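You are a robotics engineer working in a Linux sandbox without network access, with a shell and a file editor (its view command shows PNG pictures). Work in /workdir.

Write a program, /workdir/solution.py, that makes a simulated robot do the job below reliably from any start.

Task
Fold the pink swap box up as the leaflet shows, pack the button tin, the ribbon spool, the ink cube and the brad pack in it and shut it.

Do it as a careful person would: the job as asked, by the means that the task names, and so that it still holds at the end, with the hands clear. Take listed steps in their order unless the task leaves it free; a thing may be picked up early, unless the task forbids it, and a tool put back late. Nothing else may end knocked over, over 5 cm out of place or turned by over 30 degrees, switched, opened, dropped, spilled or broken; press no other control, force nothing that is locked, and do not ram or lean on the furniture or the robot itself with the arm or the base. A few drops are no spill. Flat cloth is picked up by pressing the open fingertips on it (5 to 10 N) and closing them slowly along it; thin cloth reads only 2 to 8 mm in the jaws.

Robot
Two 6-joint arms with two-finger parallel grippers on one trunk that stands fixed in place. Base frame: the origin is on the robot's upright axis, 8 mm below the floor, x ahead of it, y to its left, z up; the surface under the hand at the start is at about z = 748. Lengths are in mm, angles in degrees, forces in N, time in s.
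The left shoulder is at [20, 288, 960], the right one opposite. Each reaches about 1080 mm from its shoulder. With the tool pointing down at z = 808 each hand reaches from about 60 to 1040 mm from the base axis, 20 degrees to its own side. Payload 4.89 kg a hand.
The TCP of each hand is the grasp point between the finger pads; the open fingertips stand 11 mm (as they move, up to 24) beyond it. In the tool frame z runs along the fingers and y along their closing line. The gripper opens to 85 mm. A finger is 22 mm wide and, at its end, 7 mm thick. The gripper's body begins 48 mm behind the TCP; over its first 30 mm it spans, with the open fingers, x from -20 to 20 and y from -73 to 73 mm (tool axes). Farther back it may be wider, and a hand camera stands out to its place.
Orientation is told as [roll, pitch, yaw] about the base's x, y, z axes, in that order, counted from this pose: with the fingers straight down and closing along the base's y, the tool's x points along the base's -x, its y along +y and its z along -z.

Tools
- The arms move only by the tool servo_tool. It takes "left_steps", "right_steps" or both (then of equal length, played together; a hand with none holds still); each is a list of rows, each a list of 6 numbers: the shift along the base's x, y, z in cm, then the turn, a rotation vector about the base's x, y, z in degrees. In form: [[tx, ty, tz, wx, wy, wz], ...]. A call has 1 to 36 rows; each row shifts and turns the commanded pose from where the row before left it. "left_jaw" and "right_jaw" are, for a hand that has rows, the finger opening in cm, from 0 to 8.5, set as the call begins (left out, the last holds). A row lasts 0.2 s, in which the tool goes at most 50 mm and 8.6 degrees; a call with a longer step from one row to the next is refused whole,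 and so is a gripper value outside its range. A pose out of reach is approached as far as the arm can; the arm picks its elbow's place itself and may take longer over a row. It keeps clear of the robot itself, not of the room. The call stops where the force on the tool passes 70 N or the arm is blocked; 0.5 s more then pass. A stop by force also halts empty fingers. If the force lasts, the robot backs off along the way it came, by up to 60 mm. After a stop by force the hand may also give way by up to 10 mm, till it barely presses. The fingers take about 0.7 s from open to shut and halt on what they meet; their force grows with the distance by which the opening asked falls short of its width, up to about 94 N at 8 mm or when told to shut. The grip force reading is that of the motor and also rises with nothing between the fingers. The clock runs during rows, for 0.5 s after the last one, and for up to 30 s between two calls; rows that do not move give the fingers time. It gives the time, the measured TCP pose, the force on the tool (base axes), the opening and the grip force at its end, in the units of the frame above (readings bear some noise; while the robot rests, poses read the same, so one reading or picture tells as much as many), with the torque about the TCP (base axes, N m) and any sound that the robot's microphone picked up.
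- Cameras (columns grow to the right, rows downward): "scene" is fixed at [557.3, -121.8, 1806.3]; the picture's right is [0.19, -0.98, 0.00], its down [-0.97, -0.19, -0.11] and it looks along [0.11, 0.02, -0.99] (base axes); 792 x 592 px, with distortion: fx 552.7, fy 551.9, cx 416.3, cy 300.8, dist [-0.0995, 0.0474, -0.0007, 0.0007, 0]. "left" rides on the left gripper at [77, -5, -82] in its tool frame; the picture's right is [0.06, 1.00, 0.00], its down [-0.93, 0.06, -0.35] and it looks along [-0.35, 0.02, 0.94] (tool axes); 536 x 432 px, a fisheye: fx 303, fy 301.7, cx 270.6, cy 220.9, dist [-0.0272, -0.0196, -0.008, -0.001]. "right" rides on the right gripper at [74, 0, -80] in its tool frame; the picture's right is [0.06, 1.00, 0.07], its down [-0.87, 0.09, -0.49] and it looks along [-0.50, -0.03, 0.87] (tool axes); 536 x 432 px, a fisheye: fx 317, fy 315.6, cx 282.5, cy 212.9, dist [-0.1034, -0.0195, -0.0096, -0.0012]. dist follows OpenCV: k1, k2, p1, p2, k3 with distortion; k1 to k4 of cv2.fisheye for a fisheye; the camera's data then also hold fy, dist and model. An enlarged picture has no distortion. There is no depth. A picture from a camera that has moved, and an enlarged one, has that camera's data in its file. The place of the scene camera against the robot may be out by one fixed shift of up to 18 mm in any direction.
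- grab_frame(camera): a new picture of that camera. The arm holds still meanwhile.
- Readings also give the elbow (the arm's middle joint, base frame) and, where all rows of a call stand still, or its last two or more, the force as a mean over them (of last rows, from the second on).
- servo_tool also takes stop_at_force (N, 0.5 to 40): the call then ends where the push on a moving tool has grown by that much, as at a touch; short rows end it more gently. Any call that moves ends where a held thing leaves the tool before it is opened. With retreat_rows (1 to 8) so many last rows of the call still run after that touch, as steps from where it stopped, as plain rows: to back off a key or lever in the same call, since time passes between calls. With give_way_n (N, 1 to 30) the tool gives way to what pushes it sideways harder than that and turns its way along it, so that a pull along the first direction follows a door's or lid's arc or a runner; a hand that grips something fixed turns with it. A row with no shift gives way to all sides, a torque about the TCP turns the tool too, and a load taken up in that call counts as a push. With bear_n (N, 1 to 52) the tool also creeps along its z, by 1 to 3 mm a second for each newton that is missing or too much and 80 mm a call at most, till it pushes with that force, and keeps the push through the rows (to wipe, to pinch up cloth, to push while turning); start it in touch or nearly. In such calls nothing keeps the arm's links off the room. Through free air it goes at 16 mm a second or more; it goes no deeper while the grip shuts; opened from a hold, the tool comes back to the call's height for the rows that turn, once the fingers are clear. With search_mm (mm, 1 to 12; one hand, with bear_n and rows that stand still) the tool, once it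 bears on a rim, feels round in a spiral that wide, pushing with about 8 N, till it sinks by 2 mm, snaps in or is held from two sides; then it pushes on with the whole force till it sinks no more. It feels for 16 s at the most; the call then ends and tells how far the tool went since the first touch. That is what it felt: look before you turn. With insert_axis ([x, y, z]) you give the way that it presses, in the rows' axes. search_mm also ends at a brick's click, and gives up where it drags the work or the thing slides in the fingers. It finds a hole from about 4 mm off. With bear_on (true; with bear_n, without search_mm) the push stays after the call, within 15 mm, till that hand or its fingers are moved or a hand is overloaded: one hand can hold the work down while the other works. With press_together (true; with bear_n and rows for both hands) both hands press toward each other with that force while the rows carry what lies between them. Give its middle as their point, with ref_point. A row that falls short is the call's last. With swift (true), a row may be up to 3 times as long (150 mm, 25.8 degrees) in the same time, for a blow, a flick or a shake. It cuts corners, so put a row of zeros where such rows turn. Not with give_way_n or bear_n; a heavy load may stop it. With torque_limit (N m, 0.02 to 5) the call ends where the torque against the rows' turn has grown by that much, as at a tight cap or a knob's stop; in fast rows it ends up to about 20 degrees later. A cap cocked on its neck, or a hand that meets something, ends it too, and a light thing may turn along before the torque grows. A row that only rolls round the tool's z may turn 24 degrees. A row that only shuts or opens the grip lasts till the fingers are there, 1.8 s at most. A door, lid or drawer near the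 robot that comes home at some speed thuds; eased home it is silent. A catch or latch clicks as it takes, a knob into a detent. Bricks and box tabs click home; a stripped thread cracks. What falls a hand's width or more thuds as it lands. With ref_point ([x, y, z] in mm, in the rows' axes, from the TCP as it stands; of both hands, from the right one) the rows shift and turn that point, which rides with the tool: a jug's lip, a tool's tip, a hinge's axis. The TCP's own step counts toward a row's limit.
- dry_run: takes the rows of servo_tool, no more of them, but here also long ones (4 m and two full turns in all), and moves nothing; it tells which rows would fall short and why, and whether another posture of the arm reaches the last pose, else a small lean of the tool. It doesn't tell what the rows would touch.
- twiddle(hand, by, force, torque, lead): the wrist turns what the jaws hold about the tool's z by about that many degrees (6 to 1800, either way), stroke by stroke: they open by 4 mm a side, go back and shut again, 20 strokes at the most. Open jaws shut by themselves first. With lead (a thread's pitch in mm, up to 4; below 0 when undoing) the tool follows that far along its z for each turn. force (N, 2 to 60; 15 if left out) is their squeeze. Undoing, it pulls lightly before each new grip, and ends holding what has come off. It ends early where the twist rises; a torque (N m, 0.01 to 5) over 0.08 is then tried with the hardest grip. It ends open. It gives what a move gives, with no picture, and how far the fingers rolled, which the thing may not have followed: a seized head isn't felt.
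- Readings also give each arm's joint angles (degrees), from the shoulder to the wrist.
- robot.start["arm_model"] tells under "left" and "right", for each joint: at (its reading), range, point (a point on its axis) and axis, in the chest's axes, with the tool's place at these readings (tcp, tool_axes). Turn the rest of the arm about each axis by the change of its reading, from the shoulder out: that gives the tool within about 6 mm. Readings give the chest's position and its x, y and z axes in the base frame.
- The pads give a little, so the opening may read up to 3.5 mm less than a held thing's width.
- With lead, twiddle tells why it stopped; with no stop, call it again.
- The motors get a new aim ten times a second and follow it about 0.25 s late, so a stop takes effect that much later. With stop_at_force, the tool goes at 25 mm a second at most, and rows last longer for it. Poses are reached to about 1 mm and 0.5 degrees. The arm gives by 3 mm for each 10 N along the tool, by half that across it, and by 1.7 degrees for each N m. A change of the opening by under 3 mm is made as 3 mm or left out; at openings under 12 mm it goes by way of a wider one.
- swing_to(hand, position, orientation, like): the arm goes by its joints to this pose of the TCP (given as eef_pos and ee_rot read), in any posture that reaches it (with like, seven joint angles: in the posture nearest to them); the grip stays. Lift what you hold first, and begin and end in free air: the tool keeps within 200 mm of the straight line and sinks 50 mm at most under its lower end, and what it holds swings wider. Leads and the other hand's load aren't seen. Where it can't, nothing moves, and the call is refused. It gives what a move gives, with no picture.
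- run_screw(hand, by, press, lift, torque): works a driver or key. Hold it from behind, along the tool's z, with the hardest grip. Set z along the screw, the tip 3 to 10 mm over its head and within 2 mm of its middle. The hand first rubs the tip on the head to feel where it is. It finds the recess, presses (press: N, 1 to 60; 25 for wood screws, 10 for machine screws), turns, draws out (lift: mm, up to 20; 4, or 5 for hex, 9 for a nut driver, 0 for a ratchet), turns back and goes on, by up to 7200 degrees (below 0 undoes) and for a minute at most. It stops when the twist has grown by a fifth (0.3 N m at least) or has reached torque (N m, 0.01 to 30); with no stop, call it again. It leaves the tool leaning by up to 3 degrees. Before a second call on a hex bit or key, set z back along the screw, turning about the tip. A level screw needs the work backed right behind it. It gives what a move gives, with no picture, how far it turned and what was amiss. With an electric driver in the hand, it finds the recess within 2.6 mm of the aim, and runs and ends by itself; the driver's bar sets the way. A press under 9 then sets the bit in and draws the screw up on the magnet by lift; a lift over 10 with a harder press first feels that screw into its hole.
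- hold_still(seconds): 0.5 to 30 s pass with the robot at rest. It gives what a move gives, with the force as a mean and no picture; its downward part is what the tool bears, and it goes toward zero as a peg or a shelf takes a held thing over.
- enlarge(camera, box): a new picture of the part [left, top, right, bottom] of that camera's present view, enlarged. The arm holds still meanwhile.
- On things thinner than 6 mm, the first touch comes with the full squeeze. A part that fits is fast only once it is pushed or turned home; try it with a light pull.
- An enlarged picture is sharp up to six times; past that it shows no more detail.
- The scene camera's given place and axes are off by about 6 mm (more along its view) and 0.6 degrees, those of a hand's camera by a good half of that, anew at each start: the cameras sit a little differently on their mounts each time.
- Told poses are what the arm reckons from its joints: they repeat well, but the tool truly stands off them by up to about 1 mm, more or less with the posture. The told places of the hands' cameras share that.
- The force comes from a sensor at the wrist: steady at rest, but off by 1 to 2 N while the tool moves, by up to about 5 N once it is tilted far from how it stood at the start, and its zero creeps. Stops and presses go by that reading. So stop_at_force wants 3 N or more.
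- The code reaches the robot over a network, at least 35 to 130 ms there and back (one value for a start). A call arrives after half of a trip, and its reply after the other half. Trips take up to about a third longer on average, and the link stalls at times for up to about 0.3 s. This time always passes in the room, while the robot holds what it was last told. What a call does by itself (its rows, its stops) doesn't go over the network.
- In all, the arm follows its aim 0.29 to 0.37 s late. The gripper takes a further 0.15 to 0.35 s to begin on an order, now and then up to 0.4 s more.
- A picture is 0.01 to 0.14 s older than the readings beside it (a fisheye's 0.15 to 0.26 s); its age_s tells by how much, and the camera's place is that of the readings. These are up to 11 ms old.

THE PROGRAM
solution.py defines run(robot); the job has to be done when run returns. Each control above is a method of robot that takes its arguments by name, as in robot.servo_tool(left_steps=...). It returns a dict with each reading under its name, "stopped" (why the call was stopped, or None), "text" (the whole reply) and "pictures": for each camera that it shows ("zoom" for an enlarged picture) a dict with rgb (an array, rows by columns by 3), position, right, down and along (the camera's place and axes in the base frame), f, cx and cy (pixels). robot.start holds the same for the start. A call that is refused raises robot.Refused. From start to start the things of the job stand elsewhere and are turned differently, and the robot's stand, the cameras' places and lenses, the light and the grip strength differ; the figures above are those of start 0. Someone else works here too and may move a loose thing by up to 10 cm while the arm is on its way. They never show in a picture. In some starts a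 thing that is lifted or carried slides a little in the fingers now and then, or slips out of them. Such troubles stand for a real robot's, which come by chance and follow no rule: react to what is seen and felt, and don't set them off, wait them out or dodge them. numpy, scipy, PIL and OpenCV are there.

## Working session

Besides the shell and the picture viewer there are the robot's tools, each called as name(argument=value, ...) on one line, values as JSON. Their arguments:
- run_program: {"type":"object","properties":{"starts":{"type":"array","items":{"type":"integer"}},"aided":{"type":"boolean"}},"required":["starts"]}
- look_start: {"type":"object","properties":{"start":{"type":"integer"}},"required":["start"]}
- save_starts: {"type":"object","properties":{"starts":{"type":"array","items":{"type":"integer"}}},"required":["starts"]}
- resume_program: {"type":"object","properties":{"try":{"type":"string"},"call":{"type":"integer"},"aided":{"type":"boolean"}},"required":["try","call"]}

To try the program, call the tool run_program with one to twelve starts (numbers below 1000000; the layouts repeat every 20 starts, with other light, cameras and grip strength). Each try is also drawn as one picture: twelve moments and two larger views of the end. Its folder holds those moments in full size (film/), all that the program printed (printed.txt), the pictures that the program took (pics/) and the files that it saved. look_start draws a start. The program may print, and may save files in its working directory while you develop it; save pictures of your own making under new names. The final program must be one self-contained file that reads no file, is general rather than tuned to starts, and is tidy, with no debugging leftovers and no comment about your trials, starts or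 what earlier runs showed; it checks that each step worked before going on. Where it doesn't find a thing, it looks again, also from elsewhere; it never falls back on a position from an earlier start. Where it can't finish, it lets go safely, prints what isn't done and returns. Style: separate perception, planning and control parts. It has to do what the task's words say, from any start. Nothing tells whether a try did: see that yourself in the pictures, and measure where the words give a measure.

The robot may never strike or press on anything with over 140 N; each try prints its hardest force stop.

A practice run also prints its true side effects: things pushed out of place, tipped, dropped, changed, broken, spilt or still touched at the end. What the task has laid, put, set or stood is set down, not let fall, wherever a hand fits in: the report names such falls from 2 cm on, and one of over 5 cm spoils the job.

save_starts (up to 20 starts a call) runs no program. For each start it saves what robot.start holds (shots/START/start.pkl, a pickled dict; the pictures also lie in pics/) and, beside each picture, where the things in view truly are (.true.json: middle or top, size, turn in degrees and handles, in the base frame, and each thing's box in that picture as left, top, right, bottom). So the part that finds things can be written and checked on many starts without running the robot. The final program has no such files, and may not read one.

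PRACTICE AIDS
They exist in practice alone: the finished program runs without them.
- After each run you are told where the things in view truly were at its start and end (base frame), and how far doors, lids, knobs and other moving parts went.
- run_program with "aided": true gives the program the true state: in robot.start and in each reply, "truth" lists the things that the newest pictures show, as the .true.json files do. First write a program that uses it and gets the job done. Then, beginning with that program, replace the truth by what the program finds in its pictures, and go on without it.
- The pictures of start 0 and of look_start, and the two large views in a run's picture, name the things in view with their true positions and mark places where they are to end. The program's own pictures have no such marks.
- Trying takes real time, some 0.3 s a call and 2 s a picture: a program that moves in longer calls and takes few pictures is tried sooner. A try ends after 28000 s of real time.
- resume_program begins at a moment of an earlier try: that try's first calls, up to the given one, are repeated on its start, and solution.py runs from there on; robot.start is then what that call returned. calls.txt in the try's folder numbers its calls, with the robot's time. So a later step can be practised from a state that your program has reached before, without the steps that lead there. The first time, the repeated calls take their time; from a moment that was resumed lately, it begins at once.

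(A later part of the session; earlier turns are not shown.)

```bash
cd /workdir && cat src/20_see* src/21_seebox*
```

```text
# ======================================================================================
# Perception: pictures
# ======================================================================================

PINKWARD = np.array([3.0, 1.7], np.float32)


class View:
    """One picture, with the camera's place and the parts of the arms that may hide things."""

    def __init__(self, camera, picture, balls, mounts):
        self.camera, self.picture, self.balls, self.mounts = camera, picture, balls, mounts
        self.rgb = cv2.GaussianBlur(picture["rgb"].astype(np.float32), (0, 0), 0.7)
        self.told = np.eye(4)
        self.told[:3] = np.column_stack([picture[key] for key in ("right", "down", "along", "position")])
        self.clear = self.unmasked()
        self.chroma, self.pink, self.pinkness = chroma(self.rgb), None, None

    @property
    def pose(self):
        """The told pose, put right by what has been found out about this camera's mount."""
        error = self.mounts[self.camera].reshape(2, 3)
        move, spin = error @ self.told[:3, :3] if self.camera == "scene" else error
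        return self.told @ shift(*move) @ turn(spin)

    def project(self, points):
        x, y, z = np.moveaxis(carry(inverse(self.pose), points), -1, 0)
        lens, spread = self.picture, np.maximum(np.hypot(x, y), 1e-9)
        k = np.zeros(5) if lens.get("dist") is None else lens["dist"]
        angle = np.arctan2(spread, z)
        if lens.get("model") == "fisheye":
            scale = np.where(angle < 1.1, angle * np.polyval([*k[3::-1], 1], angle ** 2), 9) / spread
            u, v = x * scale, y * scale
        else:
            x, y = (np.tan(np.minimum(angle, 1.2)) / spread * part for part in (x, y))
            square = x * x + y * y
            scale = np.polyval([k[4], k[1], k[0], 1], np.minimum(square, 1.3))
            u = x * scale + 2 * k[2] * x * y + k[3] * (square + 2 * x * x)
            v = y * scale + 2 * k[3] * x * y + k[2] * (square + 2 * y * y)
        return np.stack([lens["f"] * u + lens["cx"], (lens.get("fy") or lens["f"]) * v + lens["cy"]], axis=-1)

    def unmasked(self):
        """1 where the picture shows the room, 0 where it shows the robot or the lens's dark rim."""
        clear = np.ones(self.rgb.shape[:2], np.float32)
        ring = np.arange(0, 360, 15)[:, None]
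        if self.picture.get("model") == "fisheye":
            rim = self.project(carry(self.pose, sin(54) * (cos(ring) * X + sin(ring) * Y) + cos(54) * Z))
            clear = cv2.fillPoly(0 * clear, [rim.astype(np.int32)], 1.0)
        eye = self.pose[:3, 3]
        for centre, radius in zip(*self.balls):
            sight = unit(centre - eye)
            if np.linalg.norm(centre - eye) > 2 * radius and sight @ self.pose[:3, 2] > 0.3:
                side = unit(np.cross(sight, self.pose[:3, 0]))
                rim = self.project(centre + (radius + 3) * (cos(ring) * side + sin(ring) * np.cross(sight, side)))
                cv2.fillPoly(clear, [np.clip(rim, -5000, 5000).astype(np.int32)], 0.0)
        return clear

    def sample(self, image, points):
        pixels = self.project(points).astype(np.float32)
        shape = pixels.shape[:-1] + image.shape[2:]
        if not pixels.size:
            return np.zeros(shape)
        return cv2.remap(image, pixels.reshape(len(pixels), -1, 2), None, cv2.INTER_LINEAR).reshape(shape)

    def shows(self, points):
        return self.sample(self.clear, points) > 0.99

    def tell_pink(self, pink):
        self.pink, self.pinkness = pink, np.clip(1 + (self.chroma - pink) @ PINKWARD, 0, 1)

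    def cast(self, points, height):
        """Where the lines of sight through the points meet a level plane."""
        eye = self.pose[:3, 3]
        return eye + (points - eye) * (height - eye[2]) / np.minimum(points[..., 2:] - eye[2], -20)


def level_grid(centre, half, cell):
    """Points on a level square about a centre; the first index runs along x, the second along y."""
    x, y = np.meshgrid(*2 * [np.arange(-half, half + cell / 2, cell)], indexing="ij")
    return np.stack([x, y, 0 * x], axis=-1) + centre


def chroma(rgb):
    """Redness and blueness, which hardly change with the brightness."""
    logs = np.log(rgb + 6)
    return np.stack([logs[..., 0] - logs[..., 1], logs[..., 2] - logs[..., 1]], axis=-1)


def blur(image, cells):
    return cv2.GaussianBlur(image.astype(np.float32), (0, 0), cells)


def correlate(image, kernel):
    return cv2.filter2D(image.astype(np.float32), -1, kernel.astype(np.float32),
                        borderType=cv2.BORDER_CONSTANT)


def peak(image):
    return np.unravel_index(image.argmax(), image.shape)


# ======================================================================================
# Perception: the box
# ======================================================================================
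# The card's faces are pink and its cut edges grey, so the model is fitted to the lines
# along which pink ends.

SURE = 0.55
Rim = namedtuple("Rim", "flat outward cut")
Marks = namedtuple("Marks", "panel flat place across along")


def panel_rim(name, stride=8.0):
    corners = np.pad(PANELS[name].outline, ((0, 0), (0, 1)))
    flat, outward = [], []
    for start, end in zip(corners, np.roll(corners, -1, axis=0)):
        count = int(np.linalg.norm(end - start) / stride)
        flat += [start + (end - start) * (k + 0.5) / count for k in range(count)]
        outward += [np.cross(unit(end - start), Z)] * count
    flat, outward = np.array(flat), np.array(outward)
    joined = [other for other in PANELS if other == PANELS[name].parent or name == PANELS[other].parent]
    crease = np.any([on_panel(other, flat + outward) for other in joined], axis=0)
    return Rim(flat + outward * crease[:, None], outward, ~crease)


RIMS = {name: panel_rim(name) for name in PANELS}


def family(names):
    """The panels and all that hang on them."""
    children = [name for name in PANELS if PANELS[name].parent in names and name not in names]
    return family([*names, *children]) if children else list(names)


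def first_hit(sheets, eye, points):
    """How far behind each point its line of sight first meets card; infinite if it meets none."""
    depth = np.full(len(points), np.inf)
    for name, sheet in sheets.items():
        start, ends = carry(inverse(sheet), eye), carry(inverse(sheet), points)
        part = start[2] / (start[2] - ends[:, 2] + 1e-9)
        hit = on_panel(name, start + part[:, None] * (ends - start)) & (part > 0)
        depth = np.where(hit, np.minimum(depth, part), depth)
    return (depth - 1) * np.linalg.norm(points - eye, axis=1)


def rim_marks(sheets, eye):
    """Marks round the faces that a camera sees, and how wide the cut edge beside each looks."""
    parts = []
    for name, sheet in sheets.items():
        rim = RIMS[name]
        flat = rim.flat + Z * CARD / 2 * np.sign((eye - sheet[:3, 3]) @ sheet[:3, 2])
        place, outward = carry(sheet, flat), rim.outward @ sheet[:3, :3].T
        sight, along = unit(place - eye), np.cross(sheet[:3, 2], outward)
        across = unit(np.cross(along, sight))
        face = (across * outward).sum(axis=1, keepdims=True)
        edge = -CARD * rim.cut * (sight * outward).sum(axis=1)
        columns = np.full(len(flat), list(PANELS).index(name)), flat, place, across * np.sign(face), along, edge
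        parts.append([column[np.abs(face[:, 0]) > 0.1] for column in columns])
    *columns, edge = map(np.concatenate, zip(*parts))
    return Marks(*columns), edge


def visible_marks(box, view, names):
    """The marks of these panels which nothing hides and beyond which no pink follows."""
    sheets, eye = {name: box.sheet(name) for name in PANELS}, view.pose[:3, 3]
    marks, edge = rim_marks({name: sheets[name] for name in names}, eye)
    inner, outer = marks.place - 2.5 * marks.across, marks.place + 4 * marks.across
    within, beyond = first_hit(sheets, eye, np.vstack([inner, outer])).reshape(2, -1)
    keep = (within > -8) & (np.isinf(beyond) | (beyond > 0) & (edge > 1.5))
    keep &= view.shows(inner) & view.shows(outer)
    return Marks(*(column[keep] for column in marks))


def edge_offsets(view, marks, reach):
    """How far from each mark the pink ends, and how plainly."""
    offsets = np.arange(-reach - 2, reach + 2.1, 0.5)
    probes = (marks.place[:, None, None] + offsets[:, None] * marks.across[:, None, None]
              + np.array([-3, -1, 1, 3])[:, None, None] * marks.along[:, None, None])
    profile = view.sample(view.pinkness, probes).mean(axis=1)
    fall = -8 * ndimage.gaussian_filter1d(profile, 2.0, order=1, mode="nearest")
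    best = (fall * np.exp(-0.5 * (offsets / reach) ** 2))[:, 1:-1].argmax(axis=1)
    before, top, after = (fall[np.arange(len(best)), best + k] for k in range(3))
    fraction = np.clip(0.5 * (after - before) / np.maximum(2 * top - before - after, 1e-6), -2, 2)
    return offsets[best + 1] + 0.5 * fraction, top


class BoxFit:
    """Fits the box's place and folds, and on request the cameras' mounts, to some views."""

    def __init__(self, box, views, folds=(), names=PANELS, height=0.05, mounts=()):
        self.box, self.views, self.names = box.moved(), views, names
        self.folds, self.cameras = list(folds), list(mounts)
        loose = {"scene": [8.0, 8.0, 10.0, 0.6, 0.6, 0.6]}
        self.slack = np.hstack([[50, 50, height, 20], [15] * len(folds)]
                               + [loose.get(camera, [3.5] * 3 + [0.35] * 3) for camera in self.cameras])
        known = [box.place, [box.folds[name] for name in folds]]
        self.values = np.hstack(known + [views[0].mounts[camera] for camera in self.cameras])
        self.prior = np.hstack(known + [np.zeros(6)] * len(self.cameras))

    def apply(self, values):
        self.box.place, folds, mounts = np.split(values, [4, 4 + len(self.folds)])
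        self.box.folds.update(zip(self.folds, folds))
        self.views[0].mounts.update(zip(self.cameras, mounts.reshape(-1, 6)))

    def misses(self, values, matches):
        self.apply(values)
        sheets = np.array([self.box.sheet(name) for name in PANELS])
        misses = []
        for view, marks, target, normal in matches:
            sheet = sheets[marks.panel]
            place = np.einsum("kij,kj->ki", sheet[:, :3, :3], marks.flat) + sheet[:, :3, 3]
            misses.append(((view.project(place) - target) * normal).sum(axis=1))
        return np.concatenate(misses)

    def step(self, reach):
        matches, plain = [], []
        for view in self.views:
            marks = visible_marks(self.box, view, self.names)
            offset, fall = edge_offsets(view, marks, reach)
            pixel = view.project(marks.place)
            normal = view.project(marks.place + marks.across) - pixel
            matches.append((view, marks, pixel + offset[:, None] * normal,
                            normal / (normal ** 2).sum(axis=1, keepdims=True)))
            plain.append(np.clip(4 * fall - 0.5, 0, 1))
        miss = self.misses(self.values, matches)
        slopes = np.array([self.misses(self.values + nudge, matches) - miss
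                           for nudge in 0.01 * np.eye(len(self.values))]) / 0.01
        weighted = slopes * np.concatenate(plain) / (1 + (3 * miss / reach) ** 2) / 4
        self.values = self.values - np.linalg.solve(
            weighted @ slopes.T + np.diag(self.slack ** -2.0),
            weighted @ miss + (self.values - self.prior) / self.slack ** 2)
        self.apply(self.values)

    def run(self, reaches=(8, 5, 3, 3)):
        for reach in reaches:
            self.step(reach)
        return self.box


def agreement(box, views, names=PANELS):
    """The share of these panels' rims at which the pictures show the pink to end."""
    found = [edge_offsets(view, visible_marks(box, view, names), 4) for view in views]
    offset, fall = map(np.concatenate, zip(*found))
    return ((np.abs(offset) < 2.5) & (fall > 0.15)).sum() / (len(fall) + 3)


def scan_folds(box, views, ranges):
    """Try out all the given fold angles and keep those at which the pictures show the rims best."""
    names = family(ranges)
    extent = max(sum(PANELS[name].length for name in names if name not in WINGS + EARS), 50)
    probe = max(1.5, extent * np.radians(max(angles.step for angles in ranges.values())) / 2)
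    shapes = [box.folded(dict(zip(ranges, angles))) for angles in itertools.product(*ranges.values())]
    scores = np.zeros(len(shapes))
    for name in names:
        sheets, rim = np.array([shape.sheet(name) for shape in shapes]), RIMS[name]
        axes, normal = sheets[:, :3, :3].transpose(0, 2, 1), sheets[:, None, :3, 2]
        middle, outward = rim.flat @ axes + sheets[:, None, :3, 3], rim.outward @ axes
        for view in views:
            sight = middle - view.pose[:3, 3]
            side = -np.sign((sight * normal).sum(axis=-1, keepdims=True))
            across = side * unit(np.cross(sight, np.cross(normal, outward)))
            place = middle + side * normal * CARD / 2
            inner, outer = place - (probe + 0.5) * across, place + probe * across
            fall = view.sample(view.pinkness, inner) - view.sample(view.pinkness, outer)
            scores += (fall * view.shows(place)).sum(axis=1)
    return shapes[scores.argmax()]


def search_box(box, views, half, yaws, cell=4.0):
    """Find the box in its present shape anywhere within half of its place."""
    grid = level_grid(box.place[:3], half + 340, cell)
    fields = []
    for view in views:
        slope = np.array(np.gradient(blur(view.sample(view.chroma @ PINKWARD, grid), 1.5)))
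        slope *= ndimage.binary_erosion(view.shows(grid), iterations=3) / np.hypot(np.hypot(*slope), 0.1)
        fields.append(-blur(np.gradient(slope[0], axis=0) + np.gradient(slope[1], axis=1), 1.0))
    best = -np.inf, box
    for yaw in yaws:
        shape, score = box.moved(yaw=yaw), 0.0
        for view, field in zip(views, fields):
            shadow = np.zeros((181, 181), np.float32)
            for name, panel in PANELS.items():
                corners = view.cast(carry(shape.sheet(name), np.pad(panel.outline, ((0, 0), (0, 1)))), box.place[2])
                cv2.fillPoly(shadow, [np.rint((corners - box.place[:3])[:, 1::-1] / cell + 90).astype(np.int32)], 1.0)
            score = score + correlate(field, shadow)
        if score.max() > best[0]:
            best = score.max(), shape.moved(*(grid[peak(score)] - box.place[:3])[:2])
    return best[1]


def track_box(box, views, scans=()):
    """Bring the model up to date; scans give the folds that may have changed much. None if lost."""
    loose = family([name for ranges in scans for name in ranges])
    firm = [name for name in PANELS if name not in loose]
    found = BoxFit(box, views, names=firm).run((10, 6, 3))
    if agreement(found, views, firm) < SURE:
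        found = BoxFit(search_box(box, views, 140, range(-60, 61, 4)), views, names=firm).run((10, 6, 3))
        if agreement(found, views, firm) < SURE:
            return None
    for ranges in scans:
        found = scan_folds(found, views, ranges)
    bent = [name for name, fold in found.folds.items() if fold > 10 or name in loose]
    return BoxFit(found, views, bent).run()
```

```bash
cd /workdir && cat src/22_see* src/30_routes*
```

```text
# ======================================================================================
# Perception: the supplies, their board and the leaflet
# ======================================================================================
# A tint is a chroma less that of the card in the same camera, which cancels the colour cast.

Kind = namedtuple("Kind", "tint cover round width length")
Item = namedtuple("Item", "name place yaw")
ITEM_HEIGHT, BOARD = 19.5, 6.0
SUPPLIES = {
    "button tin": Kind((-0.27, -0.14), 0.65, True, 46.0, 46.0),
    "ribbon spool": Kind((0.50, -0.22), 0.25, True, 42.0, 42.0),
    "ink cube": Kind((0.14, 0.62), 0.5, False, 34.5, 34.5),
    "brad pack": Kind((-0.80, -0.45), 0.5, False, 34.0, 52.0),
}
OTHER_TINTS = (0.0, 0.0), (0.22, 0.04), (-0.14, -0.27), (-0.15, -0.45), (0.05, -0.35)


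def colour_masks(tints):
    """For each supply, where its tint is the nearest of all known ones."""
    known = np.array([kind.tint for kind in SUPPLIES.values()] + list(OTHER_TINTS), np.float32)
    nearest = ((tints[..., None, :] - known) ** 2).sum(axis=-1).argmin(axis=-1)
    return {name: nearest == index for index, name in enumerate(SUPPLIES)}


def roundness(rgb, diameter, cell):
    """How well edges on all sides of each cell make up a circle of about this size."""
    dx, dy = np.gradient(blur(np.log(rgb + 6), 1.0 / cell), cell, axis=(0, 1))
    power = (dx * dx + dy * dy).sum(axis=-1) + 0.04 ** 2
    straight, skew = (dx * dx - dy * dy).sum(axis=-1) / power, (2 * dx * dy).sum(axis=-1) / power
    x, y, _ = np.moveaxis(level_grid(np.zeros(3), 30, cell), -1, 0)
    bearing, best = atan2(y, x), 0.0
    for radius in diameter * np.array([0.37, 0.41, 0.45, 0.49, 0.53]):
        arcs = [np.exp(-0.5 * ((np.hypot(x, y) - radius) / 1.1) ** 2) * (cos(bearing - middle) > 0.8)
                for middle in range(0, 360, 45)]
        parts = np.array([correlate(straight, arc * cos(2 * bearing) / arc.sum())
                          + correlate(skew, arc * sin(2 * bearing) / arc.sum()) for arc in arcs])
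        best = np.maximum(best, parts.mean(axis=0) - parts.std(axis=0))
    return best


def find_item(view, name, centre, half):
    """Look for a supply whose foot is about level with the centre; None if it isn't seen."""
    kind, cell = SUPPLIES[name], 1.0 if half < 200 else 1.5
    rise = ITEM_HEIGHT * Z * (1.0 if kind.round else 0.5)
    grid = level_grid(centre + rise, half + 30, cell)
    coloured = colour_masks(blur(view.sample(view.chroma, grid), 1.0) - view.pink)[name]
    seen = ndimage.minimum_filter(view.shows(grid), int(kind.length / cell), mode="constant")
    share = ndimage.uniform_filter(coloured.astype(np.float32), int(0.75 * kind.width / cell)) * seen
    if kind.round:
        score = roundness(view.sample(view.rgb, grid), kind.width, cell) * (share > kind.cover)
        return Item(name, grid[peak(score)] - rise, 0.0) if score.max() > 0.3 else None
    if share.max() < kind.cover:
        return None
    patch = ndimage.binary_opening(coloured, iterations=2)
    patch &= np.linalg.norm(grid - grid[peak(share)], axis=-1) < 0.9 * kind.length
    middle, (length, width), yaw = cv2.minAreaRect(grid[patch][:, :2].astype(np.float32))
    return Item(name, np.array([*middle, centre[2]]), yaw + 90 * (width > length))


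def item_points(item):
    """Points round a supply's top edge."""
    kind = SUPPLIES[item.name]
    square = along_outline([(1, 1, 0), (-1, 1, 0), (-1, -1, 0), (1, -1, 0)], 0.3)
    rim = (circle(1.0) if kind.round else square) * (kind.length / 2, kind.width / 2, 0)
    return carry(shift(*item.place) @ turn(Z, item.yaw), rim + ITEM_HEIGHT * Z)


def hull(points):
    """The convex outline of points on the table, anticlockwise."""
    return cv2.convexHull(np.ascontiguousarray(points[:, :2], np.float32))[:, 0].astype(float)


def ground_under(view, box, spots, reach=65.0):
    """The outline of the plain surface on which some spots are seen."""
    grid = level_grid((*spots.mean(axis=0)[:2], box.place[2]), 330, 3.0)
    around = carry(box.pose, circle(1.0) * (220, 320, 0) + 70 * Y)
    wood = np.median(view.sample(view.rgb, around)[view.shows(around)], axis=0)
    rgb, seen, away = blur(view.sample(view.rgb, grid), 1.0), view.shows(grid), outside(hull(spots), grid)
    looks = np.dstack([chroma(rgb), 0.15 * np.log(rgb[..., 1] + 6)])
    near = looks[seen & (away < 8)]
    ground = np.median(near[near[:, 2] > np.median(near[:, 2])], axis=0)
    table = np.append(chroma(wood), 0.15 * np.log(wood[1] + 6))
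    like = np.linalg.norm(looks - ground, axis=-1) < 0.8 * np.linalg.norm(looks - table, axis=-1)
    like = ndimage.binary_closing(like & seen & (away < reach), iterations=2)
    parts = ndimage.label(ndimage.binary_opening(like, iterations=3) | (away < 8))[0]
    return hull(grid[parts == parts[peak(-away)]])


def find_leaflet(view, box):
    """The outline of the leaflet's lower part, found by its flock of pink drawings."""
    grid = level_grid(box.place[:3], 660, 3.0)
    card = cKDTree(view.cast(box.points(), box.place[2]))
    pink = (view.sample(view.pinkness, grid) > 0.7) & view.shows(grid)
    parts = ndimage.label(ndimage.binary_opening(ndimage.binary_closing(pink)))[0]
    patches = [grid[parts == k] for k in np.flatnonzero(np.abs(np.bincount(parts.ravel()) - 900) < 760)]
    patches = [patch for patch in patches if card.query(patch.mean(axis=0))[0] > 20]
    if not patches:
        return None
    middles = np.array([patch.mean(axis=0) for patch in patches])
    linked = np.linalg.matrix_power(np.linalg.norm(middles - middles[:, None], axis=-1) < 175, 6)
    flock = np.flatnonzero(linked[linked.sum(axis=1).argmax()])
    return ground_under(view, box, np.vstack([patches[k] for k in flock])) if len(flock) > 1 else None


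def find_board(view, box, items):
    spots = np.vstack([item_points(item) for item in items])
    middle = np.mean([item.place for item in items], axis=0)
    return hull(np.vstack([ground_under(view, box, spots), (middle + circle(90.0))[:, :2]]))


# ======================================================================================
# Planning: the fingers' routes
# ======================================================================================
# A route maps names to legs in the order in which they run. Creases spring back by about
# two fifths, so each one is bent well past square and held there for some seconds.

Leg = namedtuple("Leg", "poses gap stride swing dwell push", defaults=(45.0, 8.0, 0.0, 0.0))
ACROSS = turn(Z, 90)
UPRIGHT = {"back wall": 90.0, "lid": 0.0}
LID_AT_REST = {"back wall": 34.0, "lid": 4.0, "flap": 68.0}
TUCK = steps(60.0, 76.0, 2.0)
SLOTS = dict(zip(SUPPLIES, itertools.product((-1, 1), (-25.0, 39.0))))


def touch(frame, point, facing=np.eye(4), spot=(0.0, 0.0, 0.0), gap=0.0):
    """The tool pose that puts a spot of the fingers on a point of the frame.

    The spot is counted from the middle of the fingertips, with y along the closing line and z
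    toward the wrist; facing turns these axes against the frame's.
    """
    return frame @ shift(*point) @ facing @ shift(-spot[0], -spot[1], fingertip(gap) - spot[2]) @ DOWN


def above(pose, height):
    return shift(z=height) @ pose


def behind(pose, distance):
    return pose @ shift(z=-distance)


def sweep(hinge, facing, radius, angles, along=0.0):
    """Poses in which the shut fingertips push a panel's outer face round its hinge."""
    poses = []
    for angle in angles:
        panel = hinge @ turn(Y, -angle)
        corner = np.clip(5 * facing[:3, :3].T @ panel[:3, 2], -1, 1) * (HALF_WIDTH, THICKNESS, 0)
        poses.append(touch(np.eye(4), carry(panel, (radius, along, -CARD / 2)), facing, corner))
    return poses


def bearing_of(frame):
    return turn(Z, atan2(frame[1, 0], frame[0, 0]))


def walk_route(floor, length, gap, roll, hand):
    """Get a flat edge off the table: one finger rubs it up, the other takes it over from below.

    Returns the legs and a function that places the second finger's corner in the hinge's plane.
    """
    half, skew, push = gap / 2 + THICKNESS, 5.0 * 74 / (gap + 14), 4.5
    rise = 2 * half * sin(roll) + 0.6
    edge = np.sqrt(length ** 2 - rise ** 2) - push

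    def pose(point, yaw, tip, finger, up=0.0):
        facing = turn(Z, hand * yaw) @ turn(X, hand * tip)
        return touch(floor, point, facing, (-HALF_WIDTH, hand * finger * half, up), gap)

    def first(out, height, yaw=skew, tip=0.0):
        return pose((out, hand * half, height), yaw, tip, 1)

    def second(out, height, up=0.0, level=False):
        return pose((out, spot[1], height), *((0, 0) if level else (-skew, roll)), -1, up)

    spot = edge, hand * half * (1 - 2 * cos(roll)), 0.6
    return {
        "near": Leg([first(length + 5, 95), first(length + 5, 6)], gap),
        "land": Leg([first(length + 5, -2)] * 2, gap, 3.0, push=3.5),
        "slide": Leg([first(length - push, -2)] * 2, gap, 3.0, push=7.0),
        "rub": Leg([first(edge, rise, skew, roll), first(edge, rise, 0, roll), second(edge, 0.6)],
                   gap, 4.0, 2.5),
    }, second


def side_routes(box, name, bend, dwell):
    hinge, fold = box.hinge(name), box.folds[name]
    floor, facing = hinge @ shift(z=-CARD / 2), bearing_of(hinge)
    ahead = sweep(hinge, facing, 40, steps(max(30, fold - 25), bend, 16))
    back = sweep(hinge, facing, 40, steps(bend - 17, 70, 20))
    finish = {"bend": Leg(ahead, 0.0, dwell=dwell), "leave": Leg(back + [above(back[-1], 60)], 0.0)}
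    beside = touch(floor, (60, 0, 10))
    if fold > 20:
        yield {"near": Leg([above(beside, 85), beside], 0.0), **finish}
        return
    for hand in (1, -1):
        route, finger = walk_route(floor, PANELS[name].length, 60.0, 4.5, hand)
        arc = [finger(46 * cos(angle), 46 * sin(angle) - 5) for angle in (20, 30, 45, 60)]
        yield {**route, "raise": Leg(arc, 60.0, 8.0), "regrip": Leg([beside] * 2, 0.0), **finish}


def ear_routes(box, name, bend):
    """Sweep an upright ear round with the flank of the shut fingers."""
    hinge, leans = box.hinge(name), [tilt(0)] + [tilt(14, toward) for toward in (0, 60, -60, 180)]

    def pushing(facing, angle):
        ear = hinge @ turn(Y, -angle)
        flank = 12.5 + 36 * max(facing[:3, 2] @ ear[:3, 2], 0)
        return touch(np.eye(4), carry(ear, (42, 14 * np.sign(hinge[2, 1]), -CARD / 2 - flank)), facing)

    for lean, yaw in itertools.product(leans, (0, 90)):
        facing = bearing_of(box.hinge(PANELS[name].parent)) @ lean @ turn(Z, yaw)
        ahead = [pushing(facing, angle) for angle in steps(box.folds[name] - 20, bend, 16)]
        back = [pushing(facing, angle) for angle in steps(bend - 20, 68, 25)]
        yield {"near": Leg([above(ahead[0], 80), ahead[0]], 0.0, 30.0),
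               "bend": Leg(ahead[1:], 0.0, dwell=5.0),
               "leave": Leg(back + [above(back[-1], 80)], 0.0)}


def front_raise_routes(box):
    floor = box.hinge("front wall") @ shift(z=-CARD / 2)
    over = [(53.5, 74), (30.5, 86), (2.5, 90), (-21.5, 84), (-35.5, 70), (-40.5, 56)]
    for hand in (1, -1):
        route, finger = walk_route(floor, 104.0, 42.0, 8.0, hand)
        arc = [finger(*point) for point in ((93.5, 14), (86.5, 28), (76.5, 48))]
        roll = [finger(*point, level=True) for point in over]
        yield {**route,
               "raise": Leg(arc + roll, 42.0, 12.0, 4.0, 3.0),
               "leave": Leg(roll[-2:0:-1] + [finger(70, 80, level=True), finger(75, 125, level=True)],
                            42.0, 22.0)}


def astride(box, out, height, lean=0.0, gap=0.0):
    """A pose across the front wall, told by the fingertips' middle or, with a gap, by the inner one."""
    return touch(box.hinge("front wall"), (out, 0, height - CARD / 2), tilt(lean) @ ACROSS,
                 (0, gap / 2, 0), gap)


def front_roll_route(box):
    """Roll the wall top and the inner wall over the ears, till the tabs stand on the base.

    The tabs would wedge there under a plain squeeze, so the hand rocks to lift them on.
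    """
    def spot(wall, over):
        top = min(97, max(over / 2, over - 10))
        out, height = box.folded(dict(zip(FRONT, (wall, top, over - top)))).reach("inner wall", 35)
        return out + CARD / 2 * sin(wall + over), height - 0.5

    def clasping(over, lean):
        out, height = spot(90, over)
        gap = (1 - out) / cos(lean) + 30 * max(-sin(lean), 0)
        return Leg([astride(box, out + 1, height, lean, gap)] * 2, gap)

    bends = (45, 42), (60, 55), (75, 70), (88, 85), (90, 100), (90, 112)
    if box.folds["inner wall"] < 25:
        out = 45 + max(box.reach("inner wall")[0], 0)
        start = {"near": Leg([astride(box, out, height, 20, 52) for height in (135, 78)], 52.0)}
    else:
        way, bends = ((-5, 145), (-5, 76), (-57, 75)), bends[3:]
        start = {"near": Leg([astride(box, *point, 32, 70) for point in way], 70.0, 15.0)}
    rock = zip(np.linspace(-9, -4, 11), np.clip(np.linspace(-13, 13, 11), -9, 8))
    return {**start,
            "roll": Leg([astride(box, *spot(*bend), 20, 52) for bend in bends], 52.0, 10.0),
            "turn": clasping(132, 6),
            "clasp": clasping(150, -8),
            "rock": Leg([astride(box, out, 24, lean) for out, lean in rock], 0.0)}


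def front_lock_routes(box):
    """Squeeze the tabs over their slots and press them home."""
    rolled = box.folds["front wall"] > 80
    yield {**({"near": Leg([astride(box, -7, 125)], 42.0)} if rolled else front_roll_route(box)),
           "loosen": Leg([astride(box, -7, 24)] * 3, 42.0, 25.0),
           "lower": Leg([astride(box, -6, 4)], 42.0, 12.0),
           "seat": Leg([astride(box, out, 4) for out in (-6, -5, -4, -3, -3)], 0.0),
           "open": Leg([astride(box, -3, 4)] * 3, 50.0),
           "rise": Leg([astride(box, -3, 80)], 50.0, 25.0),
           "shut": Leg([astride(box, -9, 80)] * 2, 0.0),
           "press": Leg([astride(box, -9, height) for height in (60, 55, 51, 47, 43)], 0.0, dwell=1.5),
           "leave": Leg([astride(box, -9, 58), astride(box, -9, 125)], 0.0)}


def back_routes(box):
    floor = box.hinge("back wall") @ shift(z=-CARD / 2)
    way = ((8, 243), (15, 244.5), (25, 246), (35, 247), (50, 248), (65, 248), (76, 245), (85, 240),
           (93, 236))
    for hand in (1, -1):
        route, finger = walk_route(floor, 245.8, 60.0, 12.0, hand)
        arc = [finger(radius * cos(angle), radius * sin(angle), 14) for angle, radius in way]
        yield {**route,
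               "raise": Leg(arc, 60.0, 20.0, 4.0, 2.0),
               "leave": Leg(arc[-2:3:-1] + [finger(215, 140), finger(245, 150), finger(245, 220)], 60.0)}


def lid_routes(box):
    """Push the half-raised lid upright with one open finger and pinch it from above."""
    hinge = box.hinge("back wall")
    out, height = box.reach("flap")
    rest, radius = atan2(height, out), np.hypot(out, height)

    def hooking(angle, clear=0.0):
        return touch(hinge, (radius * cos(angle) + clear, 0, radius * sin(angle)), ACROSS, (0, -OPEN / 2, 25), OPEN)

    hold = touch(hinge, (0, 0, 181), ACROSS)
    yield {"near": Leg([above(hooking(rest, 14), 75), hooking(rest, 14)], OPEN),
           "raise": Leg([hooking(angle) for angle in steps(rest, 80, 8)], OPEN, 25.0),
           "narrow": Leg([above(hold, 35)] * 3, 16.0, 4.0),
           "lower": Leg([hold], 16.0, 12.0),
           "pinch": Leg([hold] * 3, 0.0)}


def spin_leg(box, pose, yaw, move):
    """Slide the held box, then turn it about the middle of its base."""
    grip = inverse(box.pose) @ pose
    return Leg([box.moved(*move[:2], part).pose @ grip for part in steps(0, yaw, 7.9)], 0.0, 15.0)


def wing_routes(box, name, bend):
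    hinge = box.hinge(name)
    for lean in (55, 65):
        facing = bearing_of(hinge) @ tilt(lean) @ ACROSS
        ahead = sweep(hinge, facing, 34, steps(box.folds[name] - 25, bend, 16))
        back = sweep(hinge, facing, 34, steps(bend - 20, 70, 25))
        yield {"near": Leg([behind(ahead[0], 90), ahead[0]], 0.0),
               "bend": Leg(ahead[1:], 0.0, dwell=5.0),
               "leave": Leg(back + [behind(back[-1], 110)], 0.0)}


def flap_bend_route(box, pose):
    """Slide the pinch up from the lid to the flap and break the flap's crease by swinging the lid back."""
    names, pinch = ("back wall", "lid", "flap"), above(pose, 36)
    grip = inverse(box.sheet("flap")) @ pinch

    def swing(first, last):
        return [box.folded(dict(zip(names, folds))).sheet("flap") @ grip
                for folds in np.linspace(first, last, 14)]

    bent, eased = (8, 16, 118), (64, 16, 60)
    back = swing(bent, eased)[1::2] + swing(eased, (36, 16, 66))[4::3]
    return {"loosen": Leg([pose] * 2, 12.0),
            "slide": Leg([pinch], 12.0, 12.0),
            "pinch": Leg([pinch] * 3, 0.0),
            "bend": Leg(swing([box.folds[name] for name in names], bent), 0.0, dwell=4.0),
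            "back": Leg(back, 0.0),
            "open": Leg(back[-1:] * 2, 60.0),
            "leave": Leg([behind(back[-1], 80)], 60.0)}


def shut_routes(box):
    """Swing the lid over with one open finger, so that the other comes to stand behind the back wall."""
    back, hinge = box.hinge("back wall"), box.folded(UPRIGHT).hinge("lid")
    out, height = box.reach("lid")
    rest, radius, span = atan2(height, out), np.hypot(out, height), OPEN + THICKNESS

    def hooking(angle, clear=0.0):
        point = radius * cos(angle) + clear, 0, radius * sin(angle)
        return touch(back, point, tilt(15) @ ACROSS, (0, OPEN / 2 + 12, 24), OPEN)

    def pushing(fold, reach=None):
        lean = np.interp(fold, (0, TUCK[0], 90), (15, 38, 9))
        reach = reach or (span * cos(lean) - 3) / sin(fold)
        point = carry(inverse(back) @ hinge @ turn(Y, -fold), (reach, 0, -CARD / 2))
        return touch(back, point, tilt(lean) @ ACROSS, (0, OPEN / 2 + THICKNESS, 0), OPEN)

    rise = [hooking(angle) for angle in np.arange(rest, 86, 9)]
    over = [pushing(fold, 128 - 0.7 * fold) for fold in steps(max(5, rest - 85), TUCK[0] - 8, 8)]
    down = [pushing(fold) for fold in steps(TUCK[-1], 90, 3)]
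    yield {"near": Leg([above(hooking(rest, 18), 110), hooking(rest, 18)], OPEN),
           "swing": Leg(rise + over + [pushing(TUCK[0])], OPEN, 22.0),
           "enter": Leg([pushing(fold) for fold in TUCK], OPEN),
           "down": Leg(down, OPEN),
           "leave": Leg([shift(*(out * back[:3, 0] + up * Z)) @ down[-1] for out, up in ((8, 25), (90, 130))],
                        OPEN, 30.0)}


def tuck_route(box, hold):
    """From its hold on the front wall, the other hand bends the flap in and leads it behind that wall."""
    facing = hold @ DOWN
    facing[:3, 3] = 0
    aside = carry(inverse(box.pose) @ hold, (0, 0, fingertip(0)))[0]

    def pushing(lid, flaps):
        return sweep(box.folded({"back wall": 88.5, "lid": lid + 1.5}).hinge("flap"), facing, 27, flaps, -aside)

    lead = [pushing(lid, [124])[0] for lid in TUCK]
    press = touch(box.pose, (aside, -52, 53), turn(Z, -box.place[3]) @ facing)
    away = shift(*(-22 * box.pose[:3, 1] + 12 * Z)) @ lead[-1]
    return {"near": Leg([behind(hold, 30), behind(hold, 70), *pushing(TUCK[0], [box.folds["flap"] - 25])], 0.0),
            "bend": Leg(pushing(TUCK[0], steps(box.folds["flap"] - 10, 124, 10)), 0.0),
            "enter": Leg(lead, 0.0),
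            "away": Leg([away, above(away, 35)], 0.0, 15.0),
            "press": Leg([above(press, 30), above(press, 8), above(press, 3), above(press, -3)], 0.0, 30.0),
            "leave": Leg([above(press, 10), behind(press, 120)], 0.0)}


def base_holds(box):
    """Poses in which shut fingertips stand on the base."""
    grid = itertools.product((-42, 0, 42), (-36, 0, 36), (18, 28, 38), range(0, 360, 45), range(0, 360, 90))
    return np.array([touch(box.pose, (x, y, CARD + HALF_WIDTH * sin(lean) * (1 if roll % 180 == 0 else 0.64)),
                           turn(Z, toward) @ tilt(lean) @ turn(Z, roll))
                     for x, y, lean, toward, roll in grid])


def wall_holds(box):
    """Poses in which the end of the shut fingers bears on the front wall's outer top edge."""
    grid = itertools.product((-20, 0, 20), (30, 36), (0, 180))
    return np.array([touch(box.pose, (x, -83, 53), turn(Z, -90) @ tilt(lean) @ ACROSS, (0, -2, 0)) @ turn(Z, roll)
                     for x, lean, roll in grid])


def grips(box, item):
    """Pairs of poses in which to take a supply and to set it down in its corner of the box."""
    kind = SUPPLIES[item.name]
    side, row = SLOTS[item.name]
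    slot = box.pose @ shift(side * (52 - kind.width / 2), row, CARD)
    turns = range(0, 360, 30 if kind.round else 90 if kind.width == kind.length else 180)
    for cant, lean, yaw, facing in itertools.product((0, 10, -10), (0, 13, -13, 26, -26), turns, (90, 270)):
        grip = touch(np.eye(4), (0, 0, 3.5 + HALF_WIDTH * abs(sin(lean))), tilt(lean), gap=kind.width)
        take = shift(*item.place) @ turn(Z, item.yaw + yaw) @ turn(X, cant) @ grip
        yield above(take, 30 * abs(sin(cant))), slot @ turn(Z, facing) @ grip
```

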